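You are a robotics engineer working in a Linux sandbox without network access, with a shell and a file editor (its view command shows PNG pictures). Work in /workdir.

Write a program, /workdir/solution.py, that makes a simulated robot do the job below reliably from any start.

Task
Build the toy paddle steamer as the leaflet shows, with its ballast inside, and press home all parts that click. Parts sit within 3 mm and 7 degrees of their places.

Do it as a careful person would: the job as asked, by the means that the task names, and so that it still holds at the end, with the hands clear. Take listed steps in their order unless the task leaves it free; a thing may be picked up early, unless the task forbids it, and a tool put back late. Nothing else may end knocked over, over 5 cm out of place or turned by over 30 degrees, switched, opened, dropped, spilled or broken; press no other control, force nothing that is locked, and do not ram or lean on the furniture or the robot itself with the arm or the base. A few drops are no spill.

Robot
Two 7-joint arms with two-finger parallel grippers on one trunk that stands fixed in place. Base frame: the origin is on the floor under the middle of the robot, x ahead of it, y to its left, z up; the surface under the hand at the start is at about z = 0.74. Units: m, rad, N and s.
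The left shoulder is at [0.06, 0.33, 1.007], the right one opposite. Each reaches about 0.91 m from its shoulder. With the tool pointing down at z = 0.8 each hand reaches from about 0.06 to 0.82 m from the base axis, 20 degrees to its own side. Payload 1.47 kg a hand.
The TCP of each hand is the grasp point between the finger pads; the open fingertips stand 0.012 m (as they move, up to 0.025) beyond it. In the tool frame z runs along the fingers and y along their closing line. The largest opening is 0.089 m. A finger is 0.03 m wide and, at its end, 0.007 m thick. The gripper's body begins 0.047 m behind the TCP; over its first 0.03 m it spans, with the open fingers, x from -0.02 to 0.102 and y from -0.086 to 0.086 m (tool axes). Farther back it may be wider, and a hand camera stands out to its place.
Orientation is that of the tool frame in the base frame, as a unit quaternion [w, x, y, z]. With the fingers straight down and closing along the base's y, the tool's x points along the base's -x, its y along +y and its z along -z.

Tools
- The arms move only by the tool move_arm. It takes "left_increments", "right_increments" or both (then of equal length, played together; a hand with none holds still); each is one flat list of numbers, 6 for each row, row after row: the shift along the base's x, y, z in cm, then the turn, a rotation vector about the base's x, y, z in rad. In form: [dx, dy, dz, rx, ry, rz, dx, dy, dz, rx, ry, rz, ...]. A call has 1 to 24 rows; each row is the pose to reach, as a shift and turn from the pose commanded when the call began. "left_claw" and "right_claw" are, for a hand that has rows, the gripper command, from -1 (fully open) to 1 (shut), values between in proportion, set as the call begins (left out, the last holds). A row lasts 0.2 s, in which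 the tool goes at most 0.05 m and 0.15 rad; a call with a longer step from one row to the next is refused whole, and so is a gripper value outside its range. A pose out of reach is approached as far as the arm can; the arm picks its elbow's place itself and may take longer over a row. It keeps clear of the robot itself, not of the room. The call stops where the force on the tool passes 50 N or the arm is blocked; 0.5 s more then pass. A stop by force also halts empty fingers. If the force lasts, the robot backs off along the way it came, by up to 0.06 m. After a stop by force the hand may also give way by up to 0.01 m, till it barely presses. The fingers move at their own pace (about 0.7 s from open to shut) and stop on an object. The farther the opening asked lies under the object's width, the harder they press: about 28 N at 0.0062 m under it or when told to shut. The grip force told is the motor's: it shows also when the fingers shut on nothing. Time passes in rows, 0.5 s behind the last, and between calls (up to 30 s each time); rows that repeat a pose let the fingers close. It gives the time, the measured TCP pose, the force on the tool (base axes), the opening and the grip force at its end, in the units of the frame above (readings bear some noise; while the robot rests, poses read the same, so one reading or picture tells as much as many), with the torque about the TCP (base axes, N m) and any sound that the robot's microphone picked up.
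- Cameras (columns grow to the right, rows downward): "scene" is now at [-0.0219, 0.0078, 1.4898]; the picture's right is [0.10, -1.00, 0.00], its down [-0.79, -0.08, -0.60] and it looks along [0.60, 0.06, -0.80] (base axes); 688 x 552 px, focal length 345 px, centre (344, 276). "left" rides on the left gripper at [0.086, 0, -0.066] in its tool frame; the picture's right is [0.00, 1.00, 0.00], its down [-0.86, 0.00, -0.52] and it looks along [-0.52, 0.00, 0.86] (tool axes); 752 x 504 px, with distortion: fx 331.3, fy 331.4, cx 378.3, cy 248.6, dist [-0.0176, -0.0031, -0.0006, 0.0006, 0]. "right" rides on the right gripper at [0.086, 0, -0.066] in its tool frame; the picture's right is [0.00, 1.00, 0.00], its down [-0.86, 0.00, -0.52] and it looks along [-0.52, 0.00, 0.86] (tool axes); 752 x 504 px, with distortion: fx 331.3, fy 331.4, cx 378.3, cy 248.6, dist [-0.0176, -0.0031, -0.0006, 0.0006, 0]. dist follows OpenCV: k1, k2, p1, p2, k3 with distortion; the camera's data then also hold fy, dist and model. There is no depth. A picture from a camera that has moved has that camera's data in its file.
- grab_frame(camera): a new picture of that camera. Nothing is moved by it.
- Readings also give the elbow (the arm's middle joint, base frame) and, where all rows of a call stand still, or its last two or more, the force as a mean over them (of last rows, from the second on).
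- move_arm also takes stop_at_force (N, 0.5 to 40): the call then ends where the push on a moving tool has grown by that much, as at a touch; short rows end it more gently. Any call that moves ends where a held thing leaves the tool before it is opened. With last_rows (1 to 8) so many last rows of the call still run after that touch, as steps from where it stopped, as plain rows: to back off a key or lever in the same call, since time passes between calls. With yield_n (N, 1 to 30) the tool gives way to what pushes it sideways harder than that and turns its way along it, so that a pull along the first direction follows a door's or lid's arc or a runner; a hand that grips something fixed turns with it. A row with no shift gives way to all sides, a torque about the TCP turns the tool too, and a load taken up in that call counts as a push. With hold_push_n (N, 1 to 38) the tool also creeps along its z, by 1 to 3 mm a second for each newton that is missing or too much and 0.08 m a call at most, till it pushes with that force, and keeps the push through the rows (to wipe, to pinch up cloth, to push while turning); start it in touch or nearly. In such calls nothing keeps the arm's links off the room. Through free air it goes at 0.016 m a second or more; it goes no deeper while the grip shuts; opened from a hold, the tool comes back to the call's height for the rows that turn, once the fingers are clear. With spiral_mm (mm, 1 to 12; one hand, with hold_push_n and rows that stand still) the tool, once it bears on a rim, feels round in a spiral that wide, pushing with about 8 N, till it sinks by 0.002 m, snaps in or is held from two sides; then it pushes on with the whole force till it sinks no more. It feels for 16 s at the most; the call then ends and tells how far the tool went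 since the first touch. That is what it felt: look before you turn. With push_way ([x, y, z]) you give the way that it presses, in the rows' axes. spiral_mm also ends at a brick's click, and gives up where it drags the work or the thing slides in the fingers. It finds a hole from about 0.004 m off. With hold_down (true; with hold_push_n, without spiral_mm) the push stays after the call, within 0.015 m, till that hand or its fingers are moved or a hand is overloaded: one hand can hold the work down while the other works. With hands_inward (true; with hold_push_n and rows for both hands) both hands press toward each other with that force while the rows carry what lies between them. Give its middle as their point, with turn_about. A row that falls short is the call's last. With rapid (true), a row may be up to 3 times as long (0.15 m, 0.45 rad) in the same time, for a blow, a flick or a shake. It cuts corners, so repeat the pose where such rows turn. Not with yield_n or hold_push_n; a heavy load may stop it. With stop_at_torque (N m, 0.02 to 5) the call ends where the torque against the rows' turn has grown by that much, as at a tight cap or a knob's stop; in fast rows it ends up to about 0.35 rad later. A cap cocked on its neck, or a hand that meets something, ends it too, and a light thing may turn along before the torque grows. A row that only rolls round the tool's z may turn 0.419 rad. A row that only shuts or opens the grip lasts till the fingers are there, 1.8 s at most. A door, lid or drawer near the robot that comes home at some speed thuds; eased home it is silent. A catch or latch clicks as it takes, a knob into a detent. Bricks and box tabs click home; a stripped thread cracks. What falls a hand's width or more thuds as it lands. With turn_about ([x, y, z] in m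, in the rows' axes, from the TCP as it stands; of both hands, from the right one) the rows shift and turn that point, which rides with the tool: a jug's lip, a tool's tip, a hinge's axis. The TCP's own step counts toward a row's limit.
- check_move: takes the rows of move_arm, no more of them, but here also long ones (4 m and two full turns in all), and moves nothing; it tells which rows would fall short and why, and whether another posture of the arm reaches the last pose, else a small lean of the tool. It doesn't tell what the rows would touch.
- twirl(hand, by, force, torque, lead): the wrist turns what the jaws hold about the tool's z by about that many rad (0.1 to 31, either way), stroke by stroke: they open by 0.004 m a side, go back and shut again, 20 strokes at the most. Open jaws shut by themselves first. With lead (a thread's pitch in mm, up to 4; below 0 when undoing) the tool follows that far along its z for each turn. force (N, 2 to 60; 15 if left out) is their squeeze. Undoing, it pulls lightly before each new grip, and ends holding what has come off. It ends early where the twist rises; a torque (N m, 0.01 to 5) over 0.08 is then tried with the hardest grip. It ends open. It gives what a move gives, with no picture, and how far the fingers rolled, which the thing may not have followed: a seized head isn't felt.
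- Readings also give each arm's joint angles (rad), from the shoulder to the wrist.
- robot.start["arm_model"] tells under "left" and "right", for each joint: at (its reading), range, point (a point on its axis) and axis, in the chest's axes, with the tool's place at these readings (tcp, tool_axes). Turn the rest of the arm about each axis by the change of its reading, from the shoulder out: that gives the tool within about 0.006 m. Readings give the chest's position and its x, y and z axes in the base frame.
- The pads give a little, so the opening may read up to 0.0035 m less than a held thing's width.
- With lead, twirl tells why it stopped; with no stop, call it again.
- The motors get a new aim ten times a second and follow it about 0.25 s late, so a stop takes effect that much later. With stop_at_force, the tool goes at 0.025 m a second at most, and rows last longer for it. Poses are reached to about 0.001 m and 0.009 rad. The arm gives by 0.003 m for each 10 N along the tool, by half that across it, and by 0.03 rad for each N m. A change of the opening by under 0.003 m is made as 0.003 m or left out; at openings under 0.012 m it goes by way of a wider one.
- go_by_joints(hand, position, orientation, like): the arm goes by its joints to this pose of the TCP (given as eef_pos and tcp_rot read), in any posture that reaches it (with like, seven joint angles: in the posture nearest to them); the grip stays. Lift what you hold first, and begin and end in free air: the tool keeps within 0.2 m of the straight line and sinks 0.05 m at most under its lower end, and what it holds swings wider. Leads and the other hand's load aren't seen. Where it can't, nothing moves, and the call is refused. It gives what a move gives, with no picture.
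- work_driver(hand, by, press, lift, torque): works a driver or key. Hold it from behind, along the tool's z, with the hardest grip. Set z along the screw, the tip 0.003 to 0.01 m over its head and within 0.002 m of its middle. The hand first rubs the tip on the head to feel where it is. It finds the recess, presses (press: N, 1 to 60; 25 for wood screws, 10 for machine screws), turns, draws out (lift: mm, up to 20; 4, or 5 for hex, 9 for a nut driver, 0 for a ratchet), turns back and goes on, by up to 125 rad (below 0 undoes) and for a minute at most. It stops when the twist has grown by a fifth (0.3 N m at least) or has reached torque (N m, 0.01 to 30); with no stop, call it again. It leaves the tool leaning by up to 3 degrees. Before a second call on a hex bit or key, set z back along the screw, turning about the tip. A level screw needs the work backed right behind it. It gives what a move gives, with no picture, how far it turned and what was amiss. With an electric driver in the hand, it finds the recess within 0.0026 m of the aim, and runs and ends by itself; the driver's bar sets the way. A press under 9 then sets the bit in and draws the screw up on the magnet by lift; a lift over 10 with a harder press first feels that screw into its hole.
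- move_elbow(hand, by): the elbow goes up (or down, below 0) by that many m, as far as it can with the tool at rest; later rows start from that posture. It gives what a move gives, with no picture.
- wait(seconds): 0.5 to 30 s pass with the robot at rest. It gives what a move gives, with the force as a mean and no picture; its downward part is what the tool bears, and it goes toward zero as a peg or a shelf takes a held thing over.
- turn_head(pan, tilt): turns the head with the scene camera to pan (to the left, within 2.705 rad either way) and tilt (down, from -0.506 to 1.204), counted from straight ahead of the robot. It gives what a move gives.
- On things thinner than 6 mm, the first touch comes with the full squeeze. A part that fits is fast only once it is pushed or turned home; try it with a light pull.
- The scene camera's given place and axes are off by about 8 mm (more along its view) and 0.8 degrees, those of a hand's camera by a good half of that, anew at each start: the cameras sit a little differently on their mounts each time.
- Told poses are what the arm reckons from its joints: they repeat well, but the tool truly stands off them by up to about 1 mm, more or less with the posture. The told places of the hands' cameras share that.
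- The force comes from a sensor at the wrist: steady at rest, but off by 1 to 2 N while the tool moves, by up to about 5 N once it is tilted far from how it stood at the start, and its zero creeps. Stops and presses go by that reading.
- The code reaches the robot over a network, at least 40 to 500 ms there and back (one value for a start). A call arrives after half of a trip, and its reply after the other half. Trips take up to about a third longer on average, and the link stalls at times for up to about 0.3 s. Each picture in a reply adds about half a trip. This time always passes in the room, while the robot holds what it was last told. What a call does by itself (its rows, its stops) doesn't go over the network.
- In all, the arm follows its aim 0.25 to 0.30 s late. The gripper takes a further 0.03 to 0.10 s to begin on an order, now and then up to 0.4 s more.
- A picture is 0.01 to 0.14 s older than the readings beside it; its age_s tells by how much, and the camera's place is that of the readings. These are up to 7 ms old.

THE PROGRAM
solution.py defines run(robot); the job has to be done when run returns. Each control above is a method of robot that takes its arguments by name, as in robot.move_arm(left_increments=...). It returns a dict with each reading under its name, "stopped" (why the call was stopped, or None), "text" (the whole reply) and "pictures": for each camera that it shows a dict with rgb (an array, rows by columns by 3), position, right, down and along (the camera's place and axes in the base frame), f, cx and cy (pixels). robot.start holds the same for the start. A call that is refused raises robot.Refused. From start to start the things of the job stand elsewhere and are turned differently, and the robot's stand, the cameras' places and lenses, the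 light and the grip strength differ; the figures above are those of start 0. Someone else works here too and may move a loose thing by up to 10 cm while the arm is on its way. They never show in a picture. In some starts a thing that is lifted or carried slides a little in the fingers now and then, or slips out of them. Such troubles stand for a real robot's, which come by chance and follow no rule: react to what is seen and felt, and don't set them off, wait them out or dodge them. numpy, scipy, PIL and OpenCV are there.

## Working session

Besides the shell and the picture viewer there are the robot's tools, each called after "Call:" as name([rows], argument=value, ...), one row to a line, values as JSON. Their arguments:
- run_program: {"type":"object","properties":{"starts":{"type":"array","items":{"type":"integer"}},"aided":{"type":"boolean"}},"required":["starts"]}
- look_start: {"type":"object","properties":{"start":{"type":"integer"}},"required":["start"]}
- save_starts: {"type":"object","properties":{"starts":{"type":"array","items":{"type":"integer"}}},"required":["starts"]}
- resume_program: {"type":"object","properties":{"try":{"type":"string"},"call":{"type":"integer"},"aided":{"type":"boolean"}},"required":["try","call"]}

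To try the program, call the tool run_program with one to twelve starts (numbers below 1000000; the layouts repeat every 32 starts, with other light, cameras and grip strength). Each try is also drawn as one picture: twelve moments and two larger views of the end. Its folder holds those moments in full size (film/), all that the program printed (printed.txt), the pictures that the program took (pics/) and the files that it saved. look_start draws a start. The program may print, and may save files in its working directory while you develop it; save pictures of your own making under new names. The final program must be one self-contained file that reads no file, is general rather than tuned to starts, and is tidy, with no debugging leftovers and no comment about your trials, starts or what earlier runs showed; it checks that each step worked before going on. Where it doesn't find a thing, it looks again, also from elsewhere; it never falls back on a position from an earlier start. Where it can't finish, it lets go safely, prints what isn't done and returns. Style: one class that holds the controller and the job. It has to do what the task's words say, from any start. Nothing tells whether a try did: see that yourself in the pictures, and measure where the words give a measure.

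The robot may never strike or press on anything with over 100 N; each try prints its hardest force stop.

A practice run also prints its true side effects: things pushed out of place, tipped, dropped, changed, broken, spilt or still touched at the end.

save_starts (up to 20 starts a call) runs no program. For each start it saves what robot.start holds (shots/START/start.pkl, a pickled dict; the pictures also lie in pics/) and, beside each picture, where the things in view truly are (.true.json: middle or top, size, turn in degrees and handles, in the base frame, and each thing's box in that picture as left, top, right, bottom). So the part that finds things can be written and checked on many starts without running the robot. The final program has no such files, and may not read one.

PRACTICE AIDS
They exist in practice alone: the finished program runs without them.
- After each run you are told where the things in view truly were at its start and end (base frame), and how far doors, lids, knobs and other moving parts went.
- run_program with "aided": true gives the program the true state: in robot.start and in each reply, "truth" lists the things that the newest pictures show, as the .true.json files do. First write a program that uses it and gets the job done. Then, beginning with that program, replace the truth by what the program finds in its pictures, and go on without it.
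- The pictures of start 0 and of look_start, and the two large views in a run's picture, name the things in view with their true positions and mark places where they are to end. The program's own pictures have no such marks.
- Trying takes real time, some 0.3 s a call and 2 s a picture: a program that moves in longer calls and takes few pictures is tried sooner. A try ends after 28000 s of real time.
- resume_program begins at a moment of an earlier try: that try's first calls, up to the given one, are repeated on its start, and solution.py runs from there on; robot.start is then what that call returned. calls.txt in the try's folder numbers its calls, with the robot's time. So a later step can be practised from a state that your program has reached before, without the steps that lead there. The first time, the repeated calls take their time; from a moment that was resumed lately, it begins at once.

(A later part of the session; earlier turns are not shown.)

```bash
cd /workdir; sed -n 1,400p src/h_job.py
```

```text
# ---------------------------------------------------------------- the job

def joint(name, kind, base, place, overlap, press=None):
    """A part's seat: where it is on its base, and how far the two overlap there. For a part that clicks, press
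    tells where the fingertips bear on it: their height, how far forward, their opening and their turn."""
    return Record(name=name, kind=kind, base=base, seat=shift(*place), overlap=overlap, press=press)


# The leaflet's steps after the hull, in their order.
STEPS = [
    [joint("ballast", "ballast", "hull", (-16, 0, 3), 7)],
    [joint("paddle wheel", "wheel", "hull", (-140, 0, 29.7), 13)],
    [joint("main deck", "deck", "hull", (0, 0, 28.3), 7, (22, -18, 20, 0))],
    [joint("long cabin", "cabin", "main deck", (-46.2, 0, 10.2), 12, (30, 0, FULL_OPENING, 1.27))],
    [joint("sun deck", "sun deck", "long cabin", (0, 0, 22.2), 8, (12, 0, 26, 0))],
    [joint("aft funnel", "funnel", "sun deck", (-37, 0, 12), 12, (46, 0, 0, 0)),
     joint("fore funnel", "funnel", "sun deck", (-8, 0, 12), 12, (46, 0, 0, 0))],
    [joint("aft band", "band", "aft funnel", (0, 0, 26.1), 20),
     joint("fore band", "band", "fore funnel", (0, 0, 26.1), 20)],
    [joint("wheelhouse", "wheelhouse", "sun deck", (31, 0, 12), 8, (26, 0, 24, 0.45))],
    [joint("roof", "roof", "wheelhouse", (0, 0, 20), 6, (15, 0, 0, 0))],
    [joint("life ring", "ring", "main deck", (75.8, 0, 10), 16)],
    [joint("port barrel", "barrel", "main deck", (36, 18, 10), 9, (22, 0, 0, 0)),
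     joint("starboard barrel", "barrel", "main deck", (36, -18, 10), 9, (22, 0, 0, 0))],
    [joint("mast", "mast", "main deck", (75.8, 0, 10.5), 15.5)],
    [joint("mast lamp", "lamp", "mast", (0, 0, 63.7), 10.3, (18, 0, 0, 0))],
]
JOINTS = sum(STEPS, [])
# Views of the table for the left hand, mirrored for the right: x, y, distance, lean, roll.
SURVEY = [(420, 420, 330, 0.1, 0), (690, 440, 320, 0.55, 0), (720, 120, 320, 0.62, 0),
          (600, 40, 300, 0.25, 1.6), (450, 80, 330, 0.1, 0), (600, 40, 300, 0.3, -1.6)]
SECOND_SURVEY = [(450, 380, 280, 0.1, 1.2), (680, 380, 280, 0.5, -1.0), (760, 150, 260, 0.7, 0.6), (480, 130, 280, 0.1, -1.2)]
CAMERA_SPREAD = (5, 5, 5, 0.007, 0.007, 0.007, 0.006, 1.5, 1.5, 0.001)
EASY_REACH, SHORT_HOP, BOAT_LEEWAY = 700, 120, 60
HANGING_BOAT, LIGHT_PUSH, ENTERING_PUSH, PUSH_IN_GRIP, PUSH_BY_TIPS = 1.2, 6, 9, 25, 47
MOST_CARRIES, MOST_PRESSES, MOST_SETBACKS = 8, 4, 6


def home(hand):
    place = np.array([480, 470 * SIDES[hand], 1030])
    return tool_pose(place, heading(place - shoulder(hand)))


def nearer_hand(point):
    return min(SIDES, key=lambda hand: norm(point - shoulder(hand)))


def steps_between(start, end, length, turn=0.13):
    step = offset(end, start)
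    count = int(max(norm(step[:3]) / length, norm(step[3:]) / turn)) + 1
    return [nudged(start, step * k / count) for k in range(1, count + 1)]


def rows_along(poses):
    """The path through the poses in rows that the arm takes at an even pace."""
    fine = [poses[0]] + [pose for start, end in zip(poses, poses[1:]) for pose in steps_between(start, end, 4, 0.015)]
    steps = np.array([offset(end, start) for start, end in zip(fine, fine[1:])])
    laps = np.cumsum(np.maximum(norm(steps[:, :3], axis=1) / 32, norm(steps[:, 3:], axis=1) / 0.12)).astype(int)
    return [fine[i + 1] for i in np.flatnonzero(np.diff(laps))] + [poses[-1]]


@cache
def finger_shape(opening):
    return shape(finger_pieces(opening))


def seat_poses(kind, seat):
    """All the poses in which a part is right in its seat."""
    rolls = rad([0, 15, -15, 30, -30]) if kind == "wheel" else [0]
    return [pose @ spin(EY, roll) for pose in likenesses(kind, seat) for roll in rolls]


def best_fit(kind, pose, views, others, guesses):
    """Fits a part from several guesses: an origin, a step from the pose in its axes, a spread and a doubt.
    Gives the fit that agrees best, less its doubt."""
    found = []
    for origin, step, spread, doubt in guesses:
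        part = new_thing(kind, origin @ nudged(np.eye(4), np.array(step, float)) @ inv(origin) @ pose)
        reaches = (6, 4, 3, 2, 1.5, 1.5) if doubt else (4, 3, 2, 1.5, 1.5)
        part.score = agreement(fit(views, [freedom([part], origin, spread)], others, reaches))
        found.append((part.score - doubt, part))
    return max(found, key=lambda entry: entry[0])[1]


class Shipwright:
    """Works the robot and builds the boat. A step that goes wrong raises RuntimeError and is begun afresh."""

    def __init__(self, robot):
        self.robot, self.clicked = robot, False
        self.note(robot.start)
        self.aim = dict(self.tool)
        self.errors = {hand: np.zeros(10) for hand in SIDES}
        self.table, self.fixtures, self.loose, self.boat = None, [], [], {}
        self.stocked, self.adrift, self.fast, self.presses = False, False, set(), Counter()
        self.held, self.focus, self.venture, self.shunned = None, None, None, []

    # ------------------------------------------------------------ moving

    def note(self, reply):
        self.reply = reply
        self.tool = {hand: frame(1000 * np.array(reply[f"{hand}_eef_pos"]),
                                 Rotation.from_quat(np.roll(reply[f"{hand}_tcp_rot"], -1)).as_matrix())
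                     for hand in SIDES}
        self.opening = {hand: 1000 * reply[f"{hand}_opening"] for hand in SIDES}
        self.force = {hand: np.array(reply[f"{hand}_force"]) for hand in SIDES}
        self.joints = {hand: np.array(reply[f"{hand}_joint angles"]) for hand in SIDES}
        self.touched = bool(reply.get("stopped")) and "held thing" not in reply["stopped"]
        self.clicked |= any(sound in str(reply.get("heard")) for sound in ("snap", "click"))

    def follow(self, hand, poses, opening=None, pressing=False, **options):
        """Sends the tool through the poses, one a row. Tells whether it got to the last."""
        if opening is not None:
            options[f"{hand}_claw"] = float(np.clip(1 - 2 * opening / FULL_OPENING, -1, 1))
        for first in range(0, len(poses), 21):
            batch = poses[first:first + 21]
            rows = np.array([offset(pose, self.aim[hand]) for pose in batch]) * (0.1, 0.1, 0.1, 1, 1, 1)
            self.note(self.robot.move_arm(**{f"{hand}_increments": rows.ravel().tolist()}, **options))
            miss = offset(self.tool[hand], batch[-1])
            astray = self.reply["stopped"] or not pressing and (norm(miss[:3]) > 2 or norm(miss[3:]) > 0.03)
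            if astray or "now the measured" in self.reply["text"]:
                self.aim[hand] = self.tool[hand]
            else:
                self.aim[hand] = nudged(batch[-1], 0.25 * miss * (not pressing))
            self.check_hold()
            if astray:
                return False
        return True

    def check_hold(self):
        held = self.held
        if held and self.opening[held.hand] < held.grip.width - 4.5:
            self.focus = apply(self.tool[held.hand] @ held.in_tool, held.part.shape.middle)
            self.held, self.venture = None, None
            self.give_up_on(held.part, f"the {held.part.kind} has slipped out of the fingers")

    def slide(self, hand, target, pace=30.0, **options):
        """Goes straight to the target, pace mm a row, unless it touches something. Tells whether it got there."""
        for _ in range(3):
            arrived = self.follow(hand, steps_between(self.aim[hand], target, pace), **options)
            if arrived or self.touched:
                break
        return arrived

    def grip(self, hand, opening):
        if self.held or abs(self.opening[hand] - opening) > 1:
            self.follow(hand, [self.aim[hand]] * 2, opening)

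    def things(self, *without):
        """All that is known on the table. With the hull goes what it carries."""
        afloat = any(other is self.boat.get("hull") for other in without if other)
        return [thing for thing in (*self.fixtures, *self.loose, *(() if afloat else self.boat.values()))
                if not any(thing is other for other in without)]

    def forget(self, part):
        self.loose = [other for other in self.loose if other is not part]

    def bulk(self, hand):
        """Points on the hand and on what it holds, in the tool's frame."""
        load = [apply(self.held.in_tool, part_points(self.held.part.kind))] if self.held else []
        return np.vstack([finger_points(2 * round(self.opening[hand] / 2)), BODY_POINTS, *load])

    def ground(self):
        return terrain(self.things(self.held and self.held.part))

    def pass_over(self, hand, target):
        """Goes toward the target, over everything that is in the way; a load is kept low. On a long way the boat
        is given a wide berth, as it may have been moved, and the hand comes down by feel. Tells whether it got there."""
        path, ground = route(hand, self.aim[hand], target), np.maximum(self.ground().coarse, TABLE + 16)
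        if norm((target - path[0])[:3, 3]) > SHORT_HOP and not (self.held and self.held.part.kind == "hull"):
            ground = np.maximum(ground, cv2.dilate(height_map(self.boat.values()), np.ones((2 * BOAT_LEEWAY + 1,) * 2)))
        points = np.concatenate([placed(path, self.bulk(hand)), links(hand, path)], 1)
        least = path[:, 2, 3].copy()
        if self.held:
            least[1:-1] = 0
        needed = np.maximum(least, maximum_filter(path[:, 2, 3] + 16 - headroom(ground, points), 3))
        heights = np.minimum(np.maximum.accumulate(needed), np.maximum.accumulate(needed[::-1])[::-1])
        high = [within_reach(hand, shift(z=height - pose[2, 3]) @ pose) for height, pose in zip(heights, path)]
        rows = rows_along([path[0], high[0]]) + rows_along(high)
        if heights[-1] < target[2, 3] + 15:
            return self.follow(hand, rows + rows_along([high[-1], target]))
        return self.follow(hand, rows) and self.slide(hand, target, 4.5, stop_at_force=6)

    def travel(self, hand, target):
        """Goes to the target; if the arm gets into a posture that does not reach it, by way of its rest."""
        for attempt in range(4):
            if self.pass_over(hand, target):
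                return
            if self.touched:
                break
            if attempt == 1 or self.joints[hand][5] < -0.1:
                self.rest(hand)
        raise RuntimeError(f"the {hand} arm did not get where it was sent")

    def unwind(self, hand):
        """Raises the hand and leads the arm toward its rest joint by joint, which undoes a twisted wrist."""
        target = home(hand)
        self.slide(hand, shift(z=max(0, target[2, 3] - self.tool[hand][2, 3])) @ self.tool[hand])
        path = [reached_by(hand, self.robot.start["arm_model"][hand], joints)
                for joints in np.linspace(self.joints[hand], posture(hand, target).joints, 30)[1:]]
        path = [shift(z=max(0, self.tool[hand][2, 3] - 30 - pose[2, 3])) @ pose for pose in path]
        self.follow(hand, rows_along([self.aim[hand], *path]))

    def rest(self, hand):
        """Takes the hand out of the way and sets its elbow upright."""
        target = home(hand)
        usual = posture(hand, target).joints
        for attempt in range(6):
            away, twisted = norm(offset(self.tool[hand], target)) > 30, abs(self.joints[hand] - usual)[4:].max() > 1.5
            if not away and not twisted:
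                break
            self.pass_over(hand, target) if away and attempt < 2 and self.joints[hand][5] > 0 else self.unwind(hand)
        else:
            raise RuntimeError(f"the {hand} arm does not come back")
        if abs(self.joints[hand] - usual).max() > 0.25:
            turn = np.roll(Rotation.from_matrix(target[:3, :3]).as_quat(), 1)
            with suppress(self.robot.Refused):
                self.note(self.robot.go_by_joints(hand=hand, position=(target[:3, 3] / 1000).tolist(),
                                                  orientation=turn.tolist(), like=usual.tolist()))
            self.aim[hand] = self.tool[hand]
            self.check_hold()

    def rest_both(self):
        for hand in sorted(SIDES, key=lambda hand: self.tool[hand][2, 3]):
            self.rest(hand)

    # ------------------------------------------------------------ looking

    def look(self, hand):
        picture = self.robot.grab_frame(camera=hand)["pictures"][hand]
        fingers = Record(shape=finger_shape(round(self.opening[hand])), pose=self.tool[hand])
        view = new_view(picture, self.errors[hand], [fingers])
        view.hand, view.tool = hand, self.tool[hand]
        return view

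    def survey(self, plan):
        views = []
        for hand, side in SIDES.items():
            self.rest_both()
            self.grip(hand, FULL_OPENING)
            for x, y, distance, lean, roll in plan:
                self.travel(hand, viewing_pose(hand, np.array([x, side * y, TABLE]), distance, lean, side * roll))
                views.append(self.look(hand))
        return views

    def viewpoints(self, hand, point, distance, rolls):
        """Poses from which the hand's camera looks at the point, and what each costs; the first rolls are the best."""
        choices = list(product((0, 30, 60, 100), np.arange(0, 0.9, 0.1), rolls))
        poses = np.array([viewing_pose(hand, point, distance + more, lean, roll) for more, lean, roll in choices])
        cost = awkwardness(hand, shift(z=-15) @ poses, FULL_OPENING, 0, terrain(self.things(), self.table))
        return poses, cost + [0.03 * more + 0.3 * lean + abs(roll - rolls[0]) for more, lean, roll in choices]

    def look_from(self, hand, poses, costs):
        """A picture from the best of the poses, if any is within reach."""
        if costs.min() == np.inf:
            return []
        self.grip(hand, FULL_OPENING)
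        self.travel(hand, poses[costs.argmin()])
        return [self.look(hand)]

    def look_round(self, point, distance, hand=None, sides=(1, 0, -1)):
        """Pictures of the point from several sides."""
        hand = hand or nearer_hand(point)
        self.rest_both()
        return sum((self.look_from(hand, *self.viewpoints(hand, point, distance, (1.3 * side, 0.7 * side)))
                    for side in sides), [])

    def calibrate(self, views, things, reaches):
        """Fits the things and the cameras' errors to the views together."""
        cameras = {hand: freedom([view for view in views if view.hand == hand], None, CAMERA_SPREAD) for hand in SIDES}
        for hand, camera in cameras.items():
            camera.step = self.errors[hand]
        fit(views, [play(thing) for thing in things], things, reaches, cameras.values())
        self.errors = {hand: camera.step for hand, camera in cameras.items()}

    def missing(self):
        counts = {kind: KINDS[kind].count - sum(thing.kind == kind for thing in self.things()) for kind in KINDS}
        return {kind: count for kind, count in counts.items() if count > 0}

    def take_stock(self):
        """Finds the table, the leaflet and all parts, and learns how the cameras sit."""
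        views, hulls, self.loose = [], [], []
        for plan in (SURVEY, SECOND_SURVEY):
            if not hulls:
                views += self.survey(plan)
                self.table, leaflet = find_table(views)
                reddest = sorted(views, key=lambda view: -tinted(view, "red").sum())[:5]
                hulls = distinct(sum((find("hull", [view], self.table, [leaflet], 1, 0.35) for view in reddest), []))
        if not hulls:
            raise RuntimeError("the hull is not to be seen")
        hull = max(hulls, key=lambda hull: hull.evidence)
        self.fixtures, self.boat["hull"], hull.aboard = [leaflet], hull, np.eye(4)
        self.calibrate(views, [hull], (16, 16, 12, 9, 6, 4, 2.5))
        self.spot(views)
        self.calibrate(views, [hull, *self.loose], (8, 6, 4, 4, 2.5, 1.5))
        for hand in SIDES:
            views += self.look_round(middle_of(hull), 160, hand, (1, -1))
        self.calibrate(views, [hull, *self.loose], (8, 6, 4, 2.5, 2.5, 1.5, 1.5, 1.5))
        self.table, self.fixtures[0] = find_table(views)
        self.loose = []
        self.spot(views)
        self.stocked = True
        self.search(views)

    def tell_ends(self, part, views):
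        """Settles which end of the part is its foot, by its marks."""
        evidence = mark_evidence(part, views, self.things(part))
        part.doubtful = abs(evidence) < 0.15
        if evidence < -0.05 * part.pose[2, 2]:
            part.pose = plainest(part.kind, turned_over(part))

    def look_at_marks(self, part):
        hand, facing = nearer_hand(middle_of(part)), (part.pose @ MARKS[part.kind][0][0])[:3, 2]
        self.rest_both()
        poses, costs = self.viewpoints(hand, middle_of(part), 170, (0, 0.5, -0.5, 1, -1, 1.5, -1.5))
        views = self.look_from(hand, poses, costs - 10 * abs(poses[:, :3, :3] @ CAMERA_WAY @ facing))
        if (self.refit(part, views) or 0) > 0.45:
            self.tell_ends(part, views)
        part.doubtful = False

    def admit(self, part, views):
        """Adds a part that was found to the loose ones."""
        if part.kind in MARKS:
            self.tell_ends(part, views)
        if in_holder(part.kind, part.pose):
            self.fixtures[1:] = [new_thing("holder", shift(*part.pose[:2, 3], TABLE))]
        self.loose.append(part)

    def spot(self, views):
        """Adds the missing parts that the views show on the table, unless they seem to rest in an unusual way."""
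        self.fixtures[1:] = []
        for kind, count in self.missing().items():
            for part in find(kind, views, self.table, self.things(), count):
                if rest_of(part) == KINDS[kind].rests[0]:
                    self.admit(part, views)

    def refit(self, part, views):
        """Fits a part that should still be where it was. Gives how well it does, or None if the views hardly show it."""
        seen = new_thing(part.kind, part.pose, perched=part.perched)
        views, others = nearest_views(views, middle_of(part), 3), self.things(part)
        matches = fit(views, [play(seen, 3, 0.5)], others, (9, 6, 4, 2.5, 1.5, 1.5))
        if edge_count(matches) < 0.05 * len(part.shape.core):
            return None
        rate(seen, matches, views, others)
        if seen.score > 0.45:
            part.pose, part.score = seen.pose if part.perched else settled(part.kind, seen.pose), seen.score
        return seen.score

    def fit_boat(self, views, centre):
        """Fits the boat as a whole. Gives how well it agrees with the views, or None if they hardly show it."""
        hull, fits = self.boat["hull"], []
        level = shift(*hull.pose[:2, 3], TABLE) @ spin(EZ, heading(hull.pose[:3, 0]))
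        for forward in (0, 6, -6):
            seen = [new_thing(part.kind, level @ shift(forward) @ part.aboard) for part in self.boat.values()]
            whole = freedom([part for part in seen if part.kind != "wheel"], shift(*centre), (5, 5, 0.7, 0.003, 0.003, 0.05))
            matches = fit(views, [whole], seen + self.things(hull, self.held and self.held.part), (12, 8, 5, 3, 2, 1.5))
            if edge_count(matches) < 60:
                break
            fits.append((agreement(matches), seen[0].pose))
            if agreement(matches) > 0.7:
                break
        score, pose = max(fits, key=lambda entry: entry[0], default=(None, None))
        if fits and score > 0.45:
            self.moor_at(pose)
        return score

    def moor_at(self, pose):
        """Notes that the hull, with all it carries, is at this pose."""
        for part in self.boat.values():
            part.pose = pose @ part.aboard

    def recognise(self, views):
        """Brings what is known of the table into line with the views."""
        hull = self.boat["hull"]
        score = self.fit_boat(views, middle_of(hull))
        if score is None and self.adrift or score is not None and score < 0.68:
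            body = shape(sum((moved(part.aboard, part.shape.pieces) for part in self.boat.values() if part.kind != "wheel"), []))
            fits = [(score or 0, hull.pose)]
            for found in find("hull", views, self.table, self.fixtures, 1, 0.3, body):
                self.moor_at(found.pose)
                fits.append((self.fit_boat(views, middle_of(hull)) or 0, hull.pose))
            score, pose = max(fits, key=lambda entry: entry[0])
            self.moor_at(pose)
        self.adrift = self.adrift if score is None else score < 0.33
        for part in self.loose:
            near = [view for view in views if norm(view.pose[:3, 3] - middle_of(part)) < 450]
            if (score := self.refit(part, near)) is not None and score < 0.35:
                self.forget(part)

    def examine(self, kind, point, least):
        """Looks closely at a point where a missing part may be, and admits it if it scores over the least."""
        views, known = self.look_round(point, 190 + SHAPES[kind].extent / 2), self.things()
        found = [part for part in locate(kind, point[:2], views, known) if part.height < 5 and fits_among(part, known)]
        if len(views) > 1 and not any(part.score > 0.78 for part in found):
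            found += [part for part in locate_perched(kind, point, views, known) if fits_among(part, known)]
        for part in distinct(found)[:1]:
            if part.score > least:
                self.admit(part, views)
```

```bash
cd /workdir; sed -n 400,771p src/h_job.py
```

```text
    def search(self, views):
        """Looks for what is missing: closely where the views hint at it, then over the whole table."""
        for plan, least in ((SURVEY, 0.6), (SECOND_SURVEY, 0.6), (None, 0.45)):
            for kind, count in {} if self.adrift else self.missing().items():
                points = [middle_of(part) for part in find(kind, views, self.table, self.things(), count, 0.55)]
                points += glimpses(kind, views, self.table, self.things(), 3)
                for i, point in enumerate(points):
                    if kind in self.missing() and all(norm(point - tried) > 15 for tried in points[:i]):
                        self.examine(kind, point, least)
            if plan and (self.adrift or self.missing()):
                views = self.survey(plan)
                self.recognise(views)
        if self.adrift:
            raise RuntimeError("the boat is not to be seen")

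    def sits(self, step, views):
        """Whether the views show the part in its seat; one that clicks need only have entered it."""
        part = self.boat[step.name]
        self.fit_boat(views, part.pose[:3, 3])
        origin, free = frame(middle_of(part), part.pose[:3, :3]), part.kind == "wheel"
        guesses = [(origin, (0, 0, 0, 0, phase, 0), (0.5, 0.5, 0.7, 0.015, 0.1 if free else 0.015, 0.015), 0)
                   for phase in (rad(np.arange(-30, 30, 10)) if free else (0,))]
        guesses += [(origin, (x, y, z, 0, 0, 0), (2, 2, 2, 0.08, 0.3 if free else 0.08, 0.05), 0.12)
                    for x, y, z in product((-1.5, 1.5), (-1.5, 1.5), (3, 7))]
        seen = best_fit(part.kind, part.pose, views, self.things(part), guesses)
        miss, axis = middle_of(seen) - middle_of(part), 1 if free else 2
        proud = np.clip(miss[2], 0, step.overlap - 4) if step.press else 0
        return (seen.score > 0.4 and norm(miss - proud * EZ) < 2.5
                and seen.pose[:3, axis] @ part.pose[:3, axis] > np.cos(rad(6 + proud))
                and mark_evidence(seen, views, self.things(part)) > -0.2)

    def verify(self, step):
        """Looks closely whether a part is in its seat. If it is not, it counts as missing."""
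        self.focus = middle_of(self.boat[step.name])
        if not self.sits(step, self.look_round(self.focus, 170)):
            del self.boat[step.name], self.presses[step.name]
            raise RuntimeError(f"the {step.name} is not in its seat")

    # ------------------------------------------------------------ handling

    def pick(self, way):
        """Takes the part up. Tells whether it did: one that turns out to lie the other way round needs a new plan."""
        hand, grip, part = way.hand, way.grip, way.part
        self.focus, self.venture = middle_of(part), part.pose @ way.likeness @ grip.tool
        rise = (part.pose @ way.likeness)[:3, :3] @ grip.rise
        self.rest_both()
        self.grip(hand, grip.width + 2 * grip.gap)
        self.travel(hand, shift(*50 * rise) @ self.venture)
        view = self.look(hand)
        score = self.fit_boat([view], middle_of(part)) if part.kind == "hull" else self.refit(part, [view])
        if (score or 0) < 0.45:
            self.give_up_on(part, f"the {part.kind} is not where it was")
        if mark_evidence(part, [view], self.things(part)) < -0.15:
            self.tell_ends(part, [view])
            return False
        grasp = part.pose @ way.likeness @ grip.tool
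        top = min((apply(part.pose, part.shape.corners) @ rise).max(), grasp[:3, 3] @ rise + 15)
        tips = (apply(grasp, finger_points(2 * round(self.opening[hand] / 2))) @ rise).min()
        self.slide(hand, shift(*max(0, top + 8 - tips) * rise) @ grasp)
        if not self.slide(hand, grasp, 3, stop_at_force=6) and norm(offset(self.tool[hand], grasp)) > 2:
            self.give_up_on(part, f"the fingers met something over the {part.kind}")
        self.grip(hand, 0)
        if not -4 < self.opening[hand] - grip.width < 2:
            self.give_up_on(part, f"the fingers missed the {part.kind}")
        ideal = inv(grip.tool)
        in_tool = nudged(ideal, offset(inv(self.tool[hand]) @ part.pose @ way.likeness, ideal) * (1, 0, 1, 0, 1, 0))
        haven = (way.goal, way.rest) if part.perched else (part.pose @ way.likeness, rest_of(part))
        self.held = Record(hand=hand, part=part, grip=grip, in_tool=in_tool, down=-grasp[2, :3], haven=haven)
        self.slide(hand, shift(z=20) @ self.aim[hand], 5)
        return True

    def give_up_on(self, part, reason):
        """Ends the step, and has the part looked for anew."""
        self.forget(part)
        self.adrift = part.kind == "hull"
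        raise RuntimeError(reason)

    def fit_held(self, views):
        """Finds how the part lies in the fingers, where it may have slid downward or, less likely, swung."""
        held = self.held
        riding = [Record(**vars(view)) for view in views]
        for view in riding:
            view.pose, view.screens = inv(view.tool) @ view.pose, [Record(shape=view.screens[0].shape, pose=np.eye(4))]
        pads = shift(z=tip_depth(held.grip.width) - 6)
        first, last = (np.arctan2(down[0], down[2]) for down in (held.down, -self.tool[held.hand][2, :3]))

        def slides(ways, lengths):
            return [(pads @ spin(EY, down), (0, 0, z, 0, 0, 0), (0.6 + z / 10, 0.5, 2, 0.006, 0.012, 0.006), 0.08)
                    for down, z in product(np.unique(np.linspace(first, last, ways).round(1)), lengths)]

        guesses = [(pads, np.zeros(6), (0.7, 0.5, 0.5, 0.006, 0.012, 0.006), 0)] + slides(3, (2, 4, 6, 9, 12))
        guesses += [(pads, (0, 0, z, 0, swing, 0), (1, 0.5, 1.5, 0.006, 0.1, 0.006), 0.22)
                    for z, swing in product((0, 4), (0, -0.12, 0.12, -0.25, 0.25))]
        seen = best_fit(held.part.kind, held.in_tool, riding, [], guesses)
        if seen.score < 0.6:
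            seen = best_fit(held.part.kind, held.in_tool, riding, [], guesses + slides(8, range(6, 36, 3)))
        held.in_tool = seen.pose
        for view in views:
            view.screens.append(new_thing(held.part.kind, view.tool @ held.in_tool))

    def release(self):
        """Opens the fingers a little and lifts them clear."""
        held, self.held = self.held, None
        self.grip(held.hand, held.grip.width + 2 * held.grip.leaving_gap)
        self.slide(held.hand, shift(z=45) @ self.aim[held.hand], 8)

    def set_down(self, goal, rest):
        held = self.held
        hand, part = held.hand, held.part
        self.focus, self.venture = apply(goal, part.shape.middle), goal @ held.grip.tool
        self.travel(hand, shift(z=20) @ goal @ inv(held.in_tool))
        self.fit_held([self.look(hand)])
        target = goal @ inv(held.in_tool)
        self.slide(hand, shift(z=15 if in_holder(part.kind, goal) else 7) @ target)
        self.slide(hand, shift(z=-3) @ target, 0.8, stop_at_force=3)
        part.pose, part.perched = released(part.kind, goal, rest), False
        if part.kind == "hull":
            self.moor_at(part.pose)
        self.release()

    def drag(self, part):
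        """Draws a part that cannot be gripped into the open, with the shut fingertips on top of it."""
        others = self.things(part)
        way = plan_drag(part, terrain(others, self.table, self.shunned), room_left(self.table, others))
        self.focus = middle_of(part)
        if way:
            hand, self.venture = way.hand, way.pose
            self.rest_both()
            self.grip(hand, 0)
            self.travel(hand, shift(z=20) @ way.pose)
            self.slide(hand, shift(z=4) @ way.pose)
            self.slide(hand, shift(z=-4) @ way.pose, 0.8, stop_at_force=2)
            self.slide(hand, shift(*way.move - EZ) @ self.tool[hand], 3, stop_at_force=12)
            self.slide(hand, shift(z=40) @ self.aim[hand], 4)
        self.give_up_on(part, f"the {part.kind} cannot be gripped where it lies")

    def sight(self, step, in_base):
        """Looks at the held part and at its seat from both sides. Gives the tool's pose that seats it."""
        held, base = self.held, self.boat[step.base]
        hand, ground, views = held.hand, self.ground(), []
        target = shift(z=step.overlap + 12) @ base.pose @ in_base @ inv(held.in_tool)
        reach = np.ptp(apply(held.in_tool, held.part.shape.corners)[:, 1]) / 2 + 14
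        for side in (1, -1):
            pose = within_reach(hand, shift(*(side * reach * unit(target[:3, 1] * (1, 1, 0)))) @ target)
            lift = max(0, 16 - headroom(ground.coarse, placed(pose, self.bulk(hand)))[0])
            self.travel(hand, within_reach(hand, shift(z=lift) @ pose))
            views.append(self.look(hand))
        self.fit_held(views)
        if (self.fit_boat(views, base.pose[:3, 3]) or 0) < 0.45:
            self.adrift = True
            raise RuntimeError("the boat is not where it was")
        near = new_thing(base.kind, base.pose)
        fit(views, [freedom([near], near.pose, (0.4, 0.4, 0.3, 0.002, 0.002, 0.005))], self.things(held.part, base)
            if base.kind != "hull" else [], (2.5, 1.5, 1.5))
        return near.pose @ in_base @ inv(held.in_tool)

    def probe(self, mouth):
        """Tries light touches round the pose at which the held part meets its seat, till the part enters.
        Gives the shift at which it did, or none."""
        for aside in np.r_[[np.zeros(3)], 0.8 * circle(6), 1.5 * circle(8)]:
            self.slide(self.held.hand, shift(*aside) @ shift(z=1) @ mouth)
            if self.slide(self.held.hand, shift(*aside) @ shift(z=-5) @ mouth, 0.5, stop_at_force=2.5):
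                return shift(*aside)
        return np.eye(4)

    def work_in(self, level):
        """Gets a held part that has caught on the way down to this level of the tool: by a light push that gives
        to the sides, or else by feeling round for the seat."""
        hand = self.held.hand
        for spiral in (False, True):
            if spiral and not self.clicked and self.tool[hand][2, 3] > level:
                self.follow(hand, [self.aim[hand]] * 2, hold_push_n=10, spiral_mm=3, push_way=[0, 0, -1])
                self.aim[hand] = self.tool[hand]
                self.slide(hand, shift(z=-4) @ self.tool[hand], 1, stop_at_force=2)
            if not self.clicked and self.tool[hand][2, 3] > level:
                self.push(hand, ENTERING_PUSH, level)

    def draw_out(self, height, unloaded):
        """Lifts the held part, but lowers it again if the boat hangs on it. Tells whether it came free."""
        hand, low = self.held.hand, self.tool[self.held.hand]
        self.slide(hand, shift(z=height) @ low, 4)
        free = unloaded - self.force[hand][2] < HANGING_BOAT
        if not free:
            self.slide(hand, low, 2, stop_at_force=8)
        return free

    def insert(self, step, in_base):
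        """Lowers the held part into its seat and pushes it on. One that sticks on the way is left for the fingertips."""
        hand, free = self.held.hand, step.kind == "wheel"
        for attempt in range(3):
            target = self.sight(step, in_base)
            self.travel(hand, shift(z=step.overlap + 4) @ target)
            self.aim[hand] = self.tool[hand]
            self.slide(hand, shift(z=step.overlap + 3) @ target)
            unloaded = self.force[hand][2]
            # The ring is so low that a firm push on its rim would swing it in the fingers.
            gentle = step.kind == "ring" and attempt < 2
            if gentle:
                target = self.probe(shift(z=step.overlap) @ target) @ target
            if not gentle or not self.touched:
                self.slide(hand, shift(z=0.5 if free else -2.5) @ target, 1.2, stop_at_force=4)
            if not free and not gentle:
                self.work_in(target[2, 3] + 2.4)
            if step.press and self.tool[hand][2, 3] - target[2, 3] < step.overlap - 3:
                self.push(hand, PUSH_IN_GRIP, target[2, 3] - 2)
            elif not free and self.tool[hand][2, 3] - target[2, 3] < 3.5:
                self.push(hand, LIGHT_PUSH, target[2, 3] - 2)
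            if self.clicked or self.tool[hand][2, 3] - target[2, 3] < 3.5 or not self.draw_out(step.overlap + 4, unloaded):
                return
        raise RuntimeError(f"the {step.name} does not go into its seat")

    def push(self, hand, force, lowest):
        """Pushes straight down, harder step by step, till the part clicks, and eases off again."""
        zero, felt = self.force[hand], np.zeros(3)
        for _ in range(20):
            if self.clicked or felt[2] > force or self.tool[hand][2, 3] < lowest:
                break
            deeper = shift(*0.3 * felt[:2], -min(3.5, 0.5 + (force - felt[2]) / 2)) @ self.aim[hand]
            if not self.follow(hand, [deeper] * 2, pressing=True) and self.touched:
                break
            felt = self.force[hand] - zero
        self.slide(hand, self.tool[hand], 8)

    def press(self, step):
        """Presses a part home with the fingertips."""
        part, (height, forward, opening, turn) = self.boat[step.name], step.press
        self.presses[step.name] += 1
        tips = shift(forward, 0, height + tip_depth(opening)) @ spin(EX, PI)
        poses = np.array([likeness @ tips @ spin(EZ, angle) for likeness in likenesses(part.kind, part.pose)
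                          for angle in (turn, -turn, PI + turn, PI - turn)])
        ground = terrain(self.things(), self.table, self.shunned)
        costs = {hand: awkwardness(hand, shift(z=1.5) @ poses, opening, 0, ground)
                 + norm(poses - self.tool[hand], axis=(1, 2)) / 500 for hand in SIDES}
        hand = min(SIDES, key=lambda hand: costs[hand].min())
        if costs[hand].min() == np.inf:
            raise RuntimeError(f"there is no way to press the {step.name}")
        self.focus, self.venture, self.clicked = middle_of(part), poses[costs[hand].argmin()], False
        on_part = inv(part.pose) @ self.venture
        self.rest(next(other for other in SIDES if other != hand))
        self.travel(hand, shift(z=35) @ self.venture)
        self.grip(hand, opening)
        if not self.sits(step, [self.look(hand)]):
            self.verify(step)
            self.rest_both()
            self.grip(hand, opening)
        target = part.pose @ on_part
        self.travel(hand, shift(z=step.overlap + 2) @ target)
        self.slide(hand, shift(z=-2) @ target, 1.2, stop_at_force=4)
        self.push(hand, PUSH_BY_TIPS, target[2, 3] - 3)
        self.slide(hand, shift(z=35) @ self.aim[hand], 8)
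        if not self.clicked:
            raise RuntimeError(f"the {step.name} does not click")
        self.fast.add(step.name)

    def seat(self, step, goal):
        held, base = self.held, self.boat[step.base]
        hand, part = held.hand, held.part
        self.focus, self.venture, self.clicked = goal[:3, 3], goal @ held.grip.tool, False
        self.insert(step, inv(base.pose) @ goal)
        self.forget(part)
        part.pose, part.aboard, self.boat[step.name] = base.pose @ step.seat, base.aboard @ step.seat, part
        if step.press and self.clicked:
            self.fast.add(step.name)
        self.release()
        if not step.press and not self.sits(step, [self.look(hand)]):
            self.verify(step)

    # ------------------------------------------------------------ the steps

    def plan(self, choices):
        """The easiest way to bring a loose part nearer to one of these seats."""
        ways = []
        for step, part in product(choices, self.loose):
            if part.kind == step.kind:
                seats, others = seat_poses(step.kind, self.boat[step.base].pose @ step.seat), self.things(part)
                way = plan_carry(part, seats, terrain(others, self.table, self.shunned), room_left(self.table, others))
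                if way:
                    way.step = step
                    ways.append(way)
        return min(ways, key=lambda way: way.cost, default=None)

    def fetch_boat(self):
        """Brings the boat nearer if an end of it is hard to reach, while it is low enough to be gripped."""
        hull = self.boat["hull"]
        if remoteness(hull.pose) > EASY_REACH and "long cabin" not in self.boat:
            others = self.things(hull)
            ground = terrain(others, self.table, self.shunned)
            way = easiest_carry(hull, [berths(hull, room_left(self.table, others))], ground)
            if way and self.pick(way):
                self.set_down(way.goal, UPRIGHT)

    def advance(self, choices):
        """Takes a part to one of these seats, or to a place where it can be gripped better."""
        self.fetch_boat()
        parts = [part for part in self.loose if part.kind == choices[0].kind]
        if not parts:
            raise RuntimeError(f"the {choices[0].name} is not to be seen")
        for part in parts:
            if part.doubtful:
                self.look_at_marks(part)
        way = self.plan(choices)
        if not way:
            self.drag(parts[0])
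        if self.pick(way):
            self.seat(way.step, way.goal) if way.rest == SEATED else self.set_down(way.goal, way.rest)

    def unpressed(self):
        return [step for step in JOINTS if step.press and step.name in self.boat and step.name not in self.fast]

    def work(self):
        """Does the leaflet's steps that are left, and at the end looks at the parts that only lie in their seats."""
        for choices in STEPS:
            for _ in range(MOST_CARRIES):
                for step in self.unpressed():
                    if self.presses[step.name] < MOST_PRESSES:
                        self.press(step)
                left = [step for step in choices if step.name not in self.boat]
                if not left:
                    break
                self.advance(left)
            else:
                raise RuntimeError(f"the {left[0].name} takes too many new grips")
        views = self.look_round(apply(self.boat["hull"].pose, (-25, 0, 60)), 230)
        for step in JOINTS:
            if not step.press and step.kind not in ("ballast", "mast") and not self.sits(step, views):
                self.verify(step)

    def let_go(self):
        """Sets down what is held, to be looked at anew, and takes the hands away."""
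        if held := self.held:
            self.slide(held.hand, shift(z=25) @ self.aim[held.hand], 5)
            self.set_down(*held.haven)
            self.forget(held.part)
        for hand in SIDES:
            if self.tool[hand][2, 3] < TABLE + 180:
                self.grip(hand, min(FULL_OPENING, self.opening[hand] + 6))
                self.slide(hand, shift(z=50) @ self.aim[hand], 8)
        self.rest_both()

    def recover(self):
        """Looks afresh round the place of a mishap, and finds again whatever has moved."""
        views = self.look_round(np.r_[self.focus[:2], TABLE + 20], 260) if self.focus is not None else []
        self.recognise(views)
        self.search(views)

    def build(self):
        setbacks, most_built = 0, 0
        while setbacks < MOST_SETBACKS:
            try:
                self.let_go()
                self.recover() if self.stocked else self.take_stock()
                self.work()
                break
            except (RuntimeError, self.robot.Refused) as trouble:
                print(f"Setback: {trouble}.")
                self.shunned, self.venture = self.shunned + [self.venture] * (self.venture is not None), None
                built = len(self.boat) + len(self.fast)
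                setbacks, most_built = 1 if built > most_built else setbacks + 1, max(built, most_built)
        for _ in range(3):
            try:
                self.let_go()
                break
            except (RuntimeError, self.robot.Refused) as trouble:
                print(f"While letting go: {trouble}.")
        undone = [f"the {step.name} is not fitted" for step in JOINTS if step.name not in self.boat]
        undone += [f"the {step.name} is not pressed home" for step in self.unpressed()]
        print("Not done: " + "; ".join(undone) + "." if undone else "The paddle steamer is built.")


def run(robot):
    Shipwright(robot).build()
```

```bash
cd /workdir; cat src/g_plans.py; cat dev/drop.py; cat dev/none.py; cat dev/lib.py
```

```text
# ---------------------------------------------------------------- grips and plans

TIP_CLEARANCE, TAKING_GAP, LEAVING_GAP = 1.2, 7.0, 2.5
ALOFT = 200
STOP_COST = 1.5


def best_tips(face, tool, span, limits):
    """Where the fingertips, span apart outside, cover the face best and keep over the limits; and how well."""
    across, closing, along = tool[:3, :3].T
    aside, depth = np.mgrid[-20:20.1:1, -6:16.1:0.25].reshape(2, -1, 1)
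    tips = face.mean(0) + aside * across + depth * along
    inside = np.minimum(15.5 - abs(face @ across - (tips @ across)[:, None]), (tips @ along)[:, None] - face @ along)
    hold = np.clip(inside / 4 - 0.2, 0, 1).mean(1) + 0.02 * np.minimum(inside, 8).mean(1) - 0.003 * abs(aside[:, 0])
    for up, level in limits:
        hold[tips @ up - 15.5 * abs(across @ up) - span / 2 * abs(closing @ up) < level + TIP_CLEARANCE] = 0
    return tips[hold.argmax()], hold.max()


@lru_cache(4)
def alone(kind, up, height):
    """A part by itself, this way up and so high over the table, and its terrain."""
    pose = shift(z=height) @ settled(kind, frame((600, 0, 0), Rotation.align_vectors([EZ], [up])[0].as_matrix()))
    return pose, terrain([new_thing(kind, pose)])


@cache
def grips(kind, start, end):
    """The ways to hold a part from one rest to another or to its seat. Each has the tool's pose in the part's
    frame, and the way from which the fingers come: from above, or square to the faces where these slant."""
    ways, ups = [], [tipped(rest or UPRIGHT)[2, :3] for rest in (start, end)]
    lift = ALOFT if end == SEATED else fall(kind, end)
    rolls = (0, 10, -10, 16, -16) if start == end == LYING and KINDS[kind].folds == ROUND else (0,)
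    for pair, roll, angle in product(KINDS[kind].pairs, rolls, range(-180, 180, 10)):
        limits = [(up, (SHAPES[kind].corners @ up).min() - height) for up, height in zip(ups, (0, lift))]
        if end == SEATED or min(up[2] for up in ups) > 0.7:
            limits.append((EZ, pair.floor + pair.sunk * (end == SEATED)))
        tool = spin(EZ, rad(roll)) @ spin(pair.axis, rad(angle)) @ pair.square
        slant, rise = abs(ups[0] @ pair.axis), unit(ups[0] - (ups[0] @ pair.axis) * pair.axis)
        if max(tool[:3, 2] @ up for up in ups) > -0.1 or slant > 0.8 or abs(ups[1] @ pair.axis) > 0.2:
            continue
        gap, leaving_gap = (5, 5) if roll else (min(TAKING_GAP, (FULL_OPENING - pair.width) / 2), LEAVING_GAP)
        tips, hold = best_tips(pair.points, tool, pair.width + 2 * gap + 14, limits)
        cost = pair.penalty + 4 * (1.15 - hold) + 20 * max(0, 0.25 - hold) + 2 * slant
        ends = [(alone(kind, tuple(rise.round(3)), ALOFT * (slant > 0.01)), gap),
                (alone(kind, tuple(ups[1].round(3)), lift), leaving_gap)]
        for turn in (0, PI) if hold > 0.12 else ():
            grip = shift(*(tips - tool[:3, 2] * tip_depth(pair.width))) @ tool @ spin(EZ, turn)
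            if all(crowding(pose @ grip, pair.width, room, ground)[0] < np.inf for (pose, ground), room in ends):
                ways.append(Record(tool=grip, rise=rise, width=pair.width, gap=gap, leaving_gap=leaving_gap, cost=cost))
    return ways


def station(rest, poses, cost=0.0):
    """Poses that a part may be brought to, with what it costs to go on from each."""
    return Record(rest=rest, poses=np.array(poses), cost=np.zeros(len(poses)) + cost)


def carries(kind, source, targets, ground):
    """Each way to take a part on to one of the targets, with its whole cost from each of the source's poses."""
    for target in targets:
        poses, onward = target.poses[target.cost < np.inf], target.cost[target.cost < np.inf]
        for grip in grips(kind, source.rest, target.rest) if len(poses) else ():
            for hand in SIDES:
                taking = grip.cost + awkwardness(hand, source.poses @ grip.tool, grip.width, grip.gap, ground)
                if taking.min() < np.inf:
                    leaving = onward + awkwardness(hand, poses @ grip.tool, grip.width, grip.leaving_gap, ground)
                    yield Record(hand=hand, grip=grip, goal=poses[leaving.argmin()], rest=target.rest,
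                                 costs=taking + leaving.min())


def easiest_carry(part, targets, ground):
    rest = rest_of(part)
    source = station(rest, likenesses(part.kind, part.pose) if rest in KINDS[part.kind].rests else [part.pose])
    way = min(carries(part.kind, source, targets, ground), key=lambda way: way.costs.min(), default=None)
    if way is None or way.costs.min() == np.inf:
        return None
    way.part, way.cost = part, way.costs.min()
    way.likeness = inv(part.pose) @ source.poses[way.costs.argmin()]
    return way


def turned_at(spots, kind, rest):
    """The part's poses at these spots, ROUND turns at each."""
    turns = np.array([spin(EZ, 2 * PI * k / ROUND) @ resting(kind, rest) for k in range(ROUND)])
    return np.array([shift(*spot) @ turns for spot in spots]).reshape(-1, 4, 4)


def free_places(kind, rest, room):
    """Some spots where the part can be set down, and for each turn there a cost for the want of room."""
    spots = np.mgrid[380:740:45, -440:441:45, 0:1].reshape(3, -1).T
    clearance = np.array([under(room, placed(turned_at([spot], kind, rest), part_points(kind)), CELL).min(1) for spot in spots])
    chosen = []
    for i in np.argsort(norm(spots - (520, 0, 0), axis=1) / 20 - np.minimum(clearance.max(1), 45)):
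        if len(chosen) < 12 and all(norm(spots[i] - spots[j]) > 60 for j in chosen):
            chosen.append(i)
    clearance = clearance[chosen].ravel()
    return spots[chosen], np.where(clearance > 10, np.maximum(0, 40 - clearance) / 40, np.inf)


def remoteness(hull_poses):
    """How far the boat's farther end is from the nearer shoulder."""
    ends = placed(hull_poses, np.array([(-140, 0, 0), (76, 0, 0)]))
    return np.min([norm((ends - shoulder(hand))[..., :2], axis=2) for hand in SIDES], 0).max(1)


def berths(hull, room):
    """Free places for the boat where both its ends are in easier reach."""
    place = station(UPRIGHT, turned_at(np.mgrid[440:700:20, -160:161:20, 0:1].reshape(3, -1).T, "hull", UPRIGHT))
    clearance = under(room, placed(place.poses, part_points("hull")[::3]), CELL).min(1)
    reach = remoteness(place.poses)
    place.cost = np.maximum(0, reach - 630) / 30 + np.maximum(0, 30 - clearance) / 20
    place.cost += norm(place.poses - hull.pose, axis=(1, 2)) / 200 + (1 - place.poses[:, :3, 0] @ hull.pose[:3, 0]) / 4
    place.cost[(clearance < 10) | (reach > remoteness(hull.pose) - 30)] = np.inf
    return place


def stops(kind, rest, room, targets, ground):
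    """The stations where a part may be set down to rest this way, on its way to the targets."""
    spots, cost = free_places(kind, rest, room)
    place = station(rest, turned_at(spots, kind, rest))
    onward = np.min([cost + np.inf] + [way.costs for way in carries(kind, place, targets, ground)], 0)
    alike = onward.reshape(len(spots), folds(kind, place.poses[0]), -1)
    place.cost = STOP_COST + cost + np.broadcast_to(alike.min(1, keepdims=True), alike.shape).ravel()
    leans = LEANS.get(kind, []) if rest == UPRIGHT else []
    return [place] + [station(lean, turned_at(spots, kind, lean), place.cost + 0.5) for lean in leans]


def plan_carry(part, seats, ground, room):
    """The first carry of the easiest way to a seat, which may lead by stops on the table for a new grip."""
    kind, seat, places = part.kind, station(SEATED, seats), []
    rests = [rest for rest in KINDS[kind].rests if rest != OVERTURNED and not in_holder(kind, tipped(rest))]
    rests = rests[:1] if rest_of(part) == UPRIGHT else rests
    least = min(grip.cost for grip in grips(kind, UPRIGHT, SEATED))
    for count in range(1, 5):
        way = easiest_carry(part, places + [seat] * (not part.perched), ground)
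        if count == 4 or way and way.cost < (count + 1 + part.perched) * (least + STOP_COST):
            return way
        places = [place for rest in rests for place in stops(kind, rest, room, [seat] + places, ground)]


def plan_drag(part, ground, room):
    """Where shut fingertips can bear on a part, and the move that brings it farthest from other things and into reach."""
    moves = 28 * circle(16)
    clearance = np.minimum(under(room, placed([shift(*move) @ part.pose for move in moves], part_points(part.kind)), CELL), 20)
    move = moves[np.argmax(clearance.mean(1) + clearance.min(1) - 0.1 * norm(middle_of(part) + moves - (520, 0, TABLE), axis=1))]
    heights, ways = height_map([part]), []
    for hand in SIDES:
        poses = []
        for lead, lean, roll in product((0, 0.15, 0.3), (0, 0.3, 0.6, 0.8, 0.95), np.arange(-6, 7) * PI / 12):
            pose = tool_pose((0, 0, 0), heading(middle_of(part) - shoulder(hand)), lean, roll)
            tips = apply(pose, finger_points(0))
            pose = shift(*(middle_of(part) + lead * move - tips[tips[:, 2] < tips[:, 2].min() + 1].mean(0))) @ pose
            poses.append(shift(z=-headroom(heights, placed(pose, finger_points(0)))[0]) @ pose)
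        costs = sum(awkwardness(hand, shift(*share * move) @ np.array(poses), 0, 0, ground) for share in (0, 0.5, 1))
        costs += norm(np.array(poses)[:, :2, 3] - middle_of(part)[:2], axis=1) / 4
        ways.append(Record(hand=hand, pose=poses[costs.argmin()], move=move, cost=costs.min()))
    return min((way for way in ways if way.cost < np.inf), key=lambda way: way.cost, default=None)

# ---- practice: odd rests (starts 64-79, 128-143) and drops (96-111, 160-175)
import os, re
START = int((re.findall(r"start(\d+)", os.getcwd()) or [0])[-1]); RNG = np.random.default_rng(START)
log("cwd", os.getcwd(), START)
ODD = [{"ballast": [ON_SIDE], "cabin": [LYING, ON_SIDE], "band": [LYING], "roof": [(110, 0)], "mast": [LYING]},
       {"sun deck": [(110, 0)], "funnel": [OVERTURNED], "wheelhouse": [LYING, OVERTURNED], "ring": [(110, 0)], "lamp": [LYING]},
       {"cabin": [LYING, OVERTURNED], "wheelhouse": [ON_SIDE], "roof": [(110, 0)], "barrel": [OVERTURNED], "ring": [(110, 0)], "mast": [LYING]}][START % 3]
if START // 32 in (2, 4):
    _advance = Shipwright.advance
    def advance(S, choices):
        kind = choices[0].kind
        parts = [p for p in S.loose if p.kind == kind]
        if kind in ODD and parts:
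            S.fetch_boat()
            part, done = parts[0], False
            for rest in ODD.pop(kind):
                others = S.things(part); ground, room = terrain(others, S.table), room_left(S.table, others)
                old = LEANS.get(kind, []); LEANS[kind] = old + [rest] * (rest == (110, 0))
                spots, cost = free_places(kind, rest, room)
                way = easiest_carry(part, [station(rest, turned_at(spots, kind, rest), cost + RNG.uniform(0, 2, len(cost)))], ground)
                LEANS[kind] = old
                log("#### harness", kind, rest, bool(way))
                if way:
                    way.step = choices[0]
                    if S.pick(way): S.set_down(way.goal, way.rest); done = True
            if done: S.venture = None; S.give_up_on(part, "HARNESS odd " + kind)
        return _advance(S, choices)
    Shipwright.advance = advance
if START // 32 in (3, 5):
    _pass_over, DROPPED = Shipwright.pass_over, Counter()
    def pass_over(S, hand, target):
        held = S.held
        if held and held.part.kind != "hull" and DROPPED[held.part.kind] < 2 and RNG.random() < (0.06 if hasattr(held, "moved") else 0.3):
            DROPPED[held.part.kind] += 1
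            path = route(hand, S.aim[hand], target); k = int(len(path) * RNG.uniform(0.1, 1))
            points = placed(path[k], S.bulk(hand))
            _pass_over(S, hand, shift(z=max(0, 16 - headroom(np.maximum(S.ground().coarse, TABLE + 16), points)[0])) @ path[k])
            log("#### harness drops", held.part.kind, apply(S.tool[hand] @ held.in_tool, held.part.shape.middle))
            S.grip(hand, held.grip.width + 6); S.grip(hand, 0); S.grip(hand, 0)
        if held: held.moved = True
        return _pass_over(S, hand, target)
    Shipwright.pass_over = pass_over

import glob,pickle,json,sys,os,time
for f in sorted(glob.glob('/workdir/src/[a-h]_*.py')): exec(compile(open(f).read(),f,'exec'))
NAMES={'toy hull':'hull','ballast block':'ballast','paddle wheel':'wheel','funnel band':'band','toy mast':'mast','life ring':'ring','main deck':'deck','long cabin':'cabin','sun deck':'sun deck','wheelhouse':'wheelhouse','wheelhouse roof':'roof','toy funnel':'funnel','toy barrel':'barrel'}
def q2m(q): return Rotation.from_quat([q[1],q[2],q[3],q[0]]).as_matrix()
def truth_things(T):
    out=[]
    for t in T:
        k=NAMES.get(t['name'])
        if not k: continue
        c=np.array(t['centre'])*1000; S=SHAPES[k]; R=spin(EZ,rad(t['yaw']))
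        if k=='funnel': R=R@spin(EY,PI/2)
        if k=='barrel': R=R@spin(EZ,PI)@spin(EY,PI/2)
        P=shift(*c)@R@shift(*-S.middle)
        if k!='mast': P[2,3]+=740-apply(P,S.corners)[:,2].min()
        out.append(Record(kind=k,shape=S,pose=P))
    return out
def start_truth(s):
    T={}
    for c in ['scene','left','right']:
        for t in json.load(open(f'/workdir/shots/{s}/pics/000_{c}.true.json'))['things']: T[(t['name'],tuple(t['centre']))]=t
    return truth_things(T.values())
def draw(v,things,f=2,col=(255,255,255),others=None):
    im=cv2.resize(np.clip(v.image,0,255).astype(np.uint8)[:,:,::-1],None,fx=f,fy=f,interpolation=cv2.INTER_CUBIC)
    for t in things:
        X,_,_=visible_edges(v,t,things if others is None else others)
        if len(X):
            for u in (project(v,X)+.5)*f-.5: cv2.circle(im,(int(u[0]*16),int(u[1]*16)),10,col if t.kind not in('cabin','deck','mast','ballast') else (255,0,0),-1,cv2.LINE_AA,4)
    return im
np.set_printoptions(suppress=True,linewidth=220,precision=2)
def load_dump(f,errors=None):
    d=pickle.load(open(f,'rb'))
    if d['picture']['rgb'].ndim<3: d['picture']['rgb']=cv2.imdecode(d['picture']['rgb'],1)
    v=new_view(d['picture'],d['errors'] if errors is None else errors[d['hand']],[Record(shape=finger_shape(round(d['opening'])),pose=d['tool'])])
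    v.hand,v.tool,v.name=d['hand'],d['tool'],os.path.basename(f)[:-4]; v.things=[new_thing(k,p) for k,p in d['things']]; v.held=d.get('held')
    return v
def show(e): return (e*(1,1,1,1e3,1e3,1e3,1e3,1,1,1e3)).round(1)
def crop(v,things,focus,size=(500,400),f=4,flip=True):
    c=(project(v,focus[None])[0]*f).astype(int); im=np.pad(draw(v,things,f),((size[1],size[1]),(size[0],size[0]),(0,0)))
    a=im[c[1]+size[1]//2:c[1]+size[1]//2+size[1],c[0]+size[0]//2:c[0]+size[0]//2+size[0]]
    return np.ascontiguousarray(a[::-1,::-1] if flip else a)
def sheet(ims,cols,out='/tmp/m.png'):
    ims=list(ims)
    while len(ims)%cols: ims.append(ims[0]*0)
    cv2.imwrite(out,np.vstack([np.hstack(ims[i:i+cols]) for i in range(0,len(ims),cols)]))
def load_state(f):
    S=Shipwright.__new__(Shipwright); vars(S).update(pickle.load(open(f,'rb'))); return S
```

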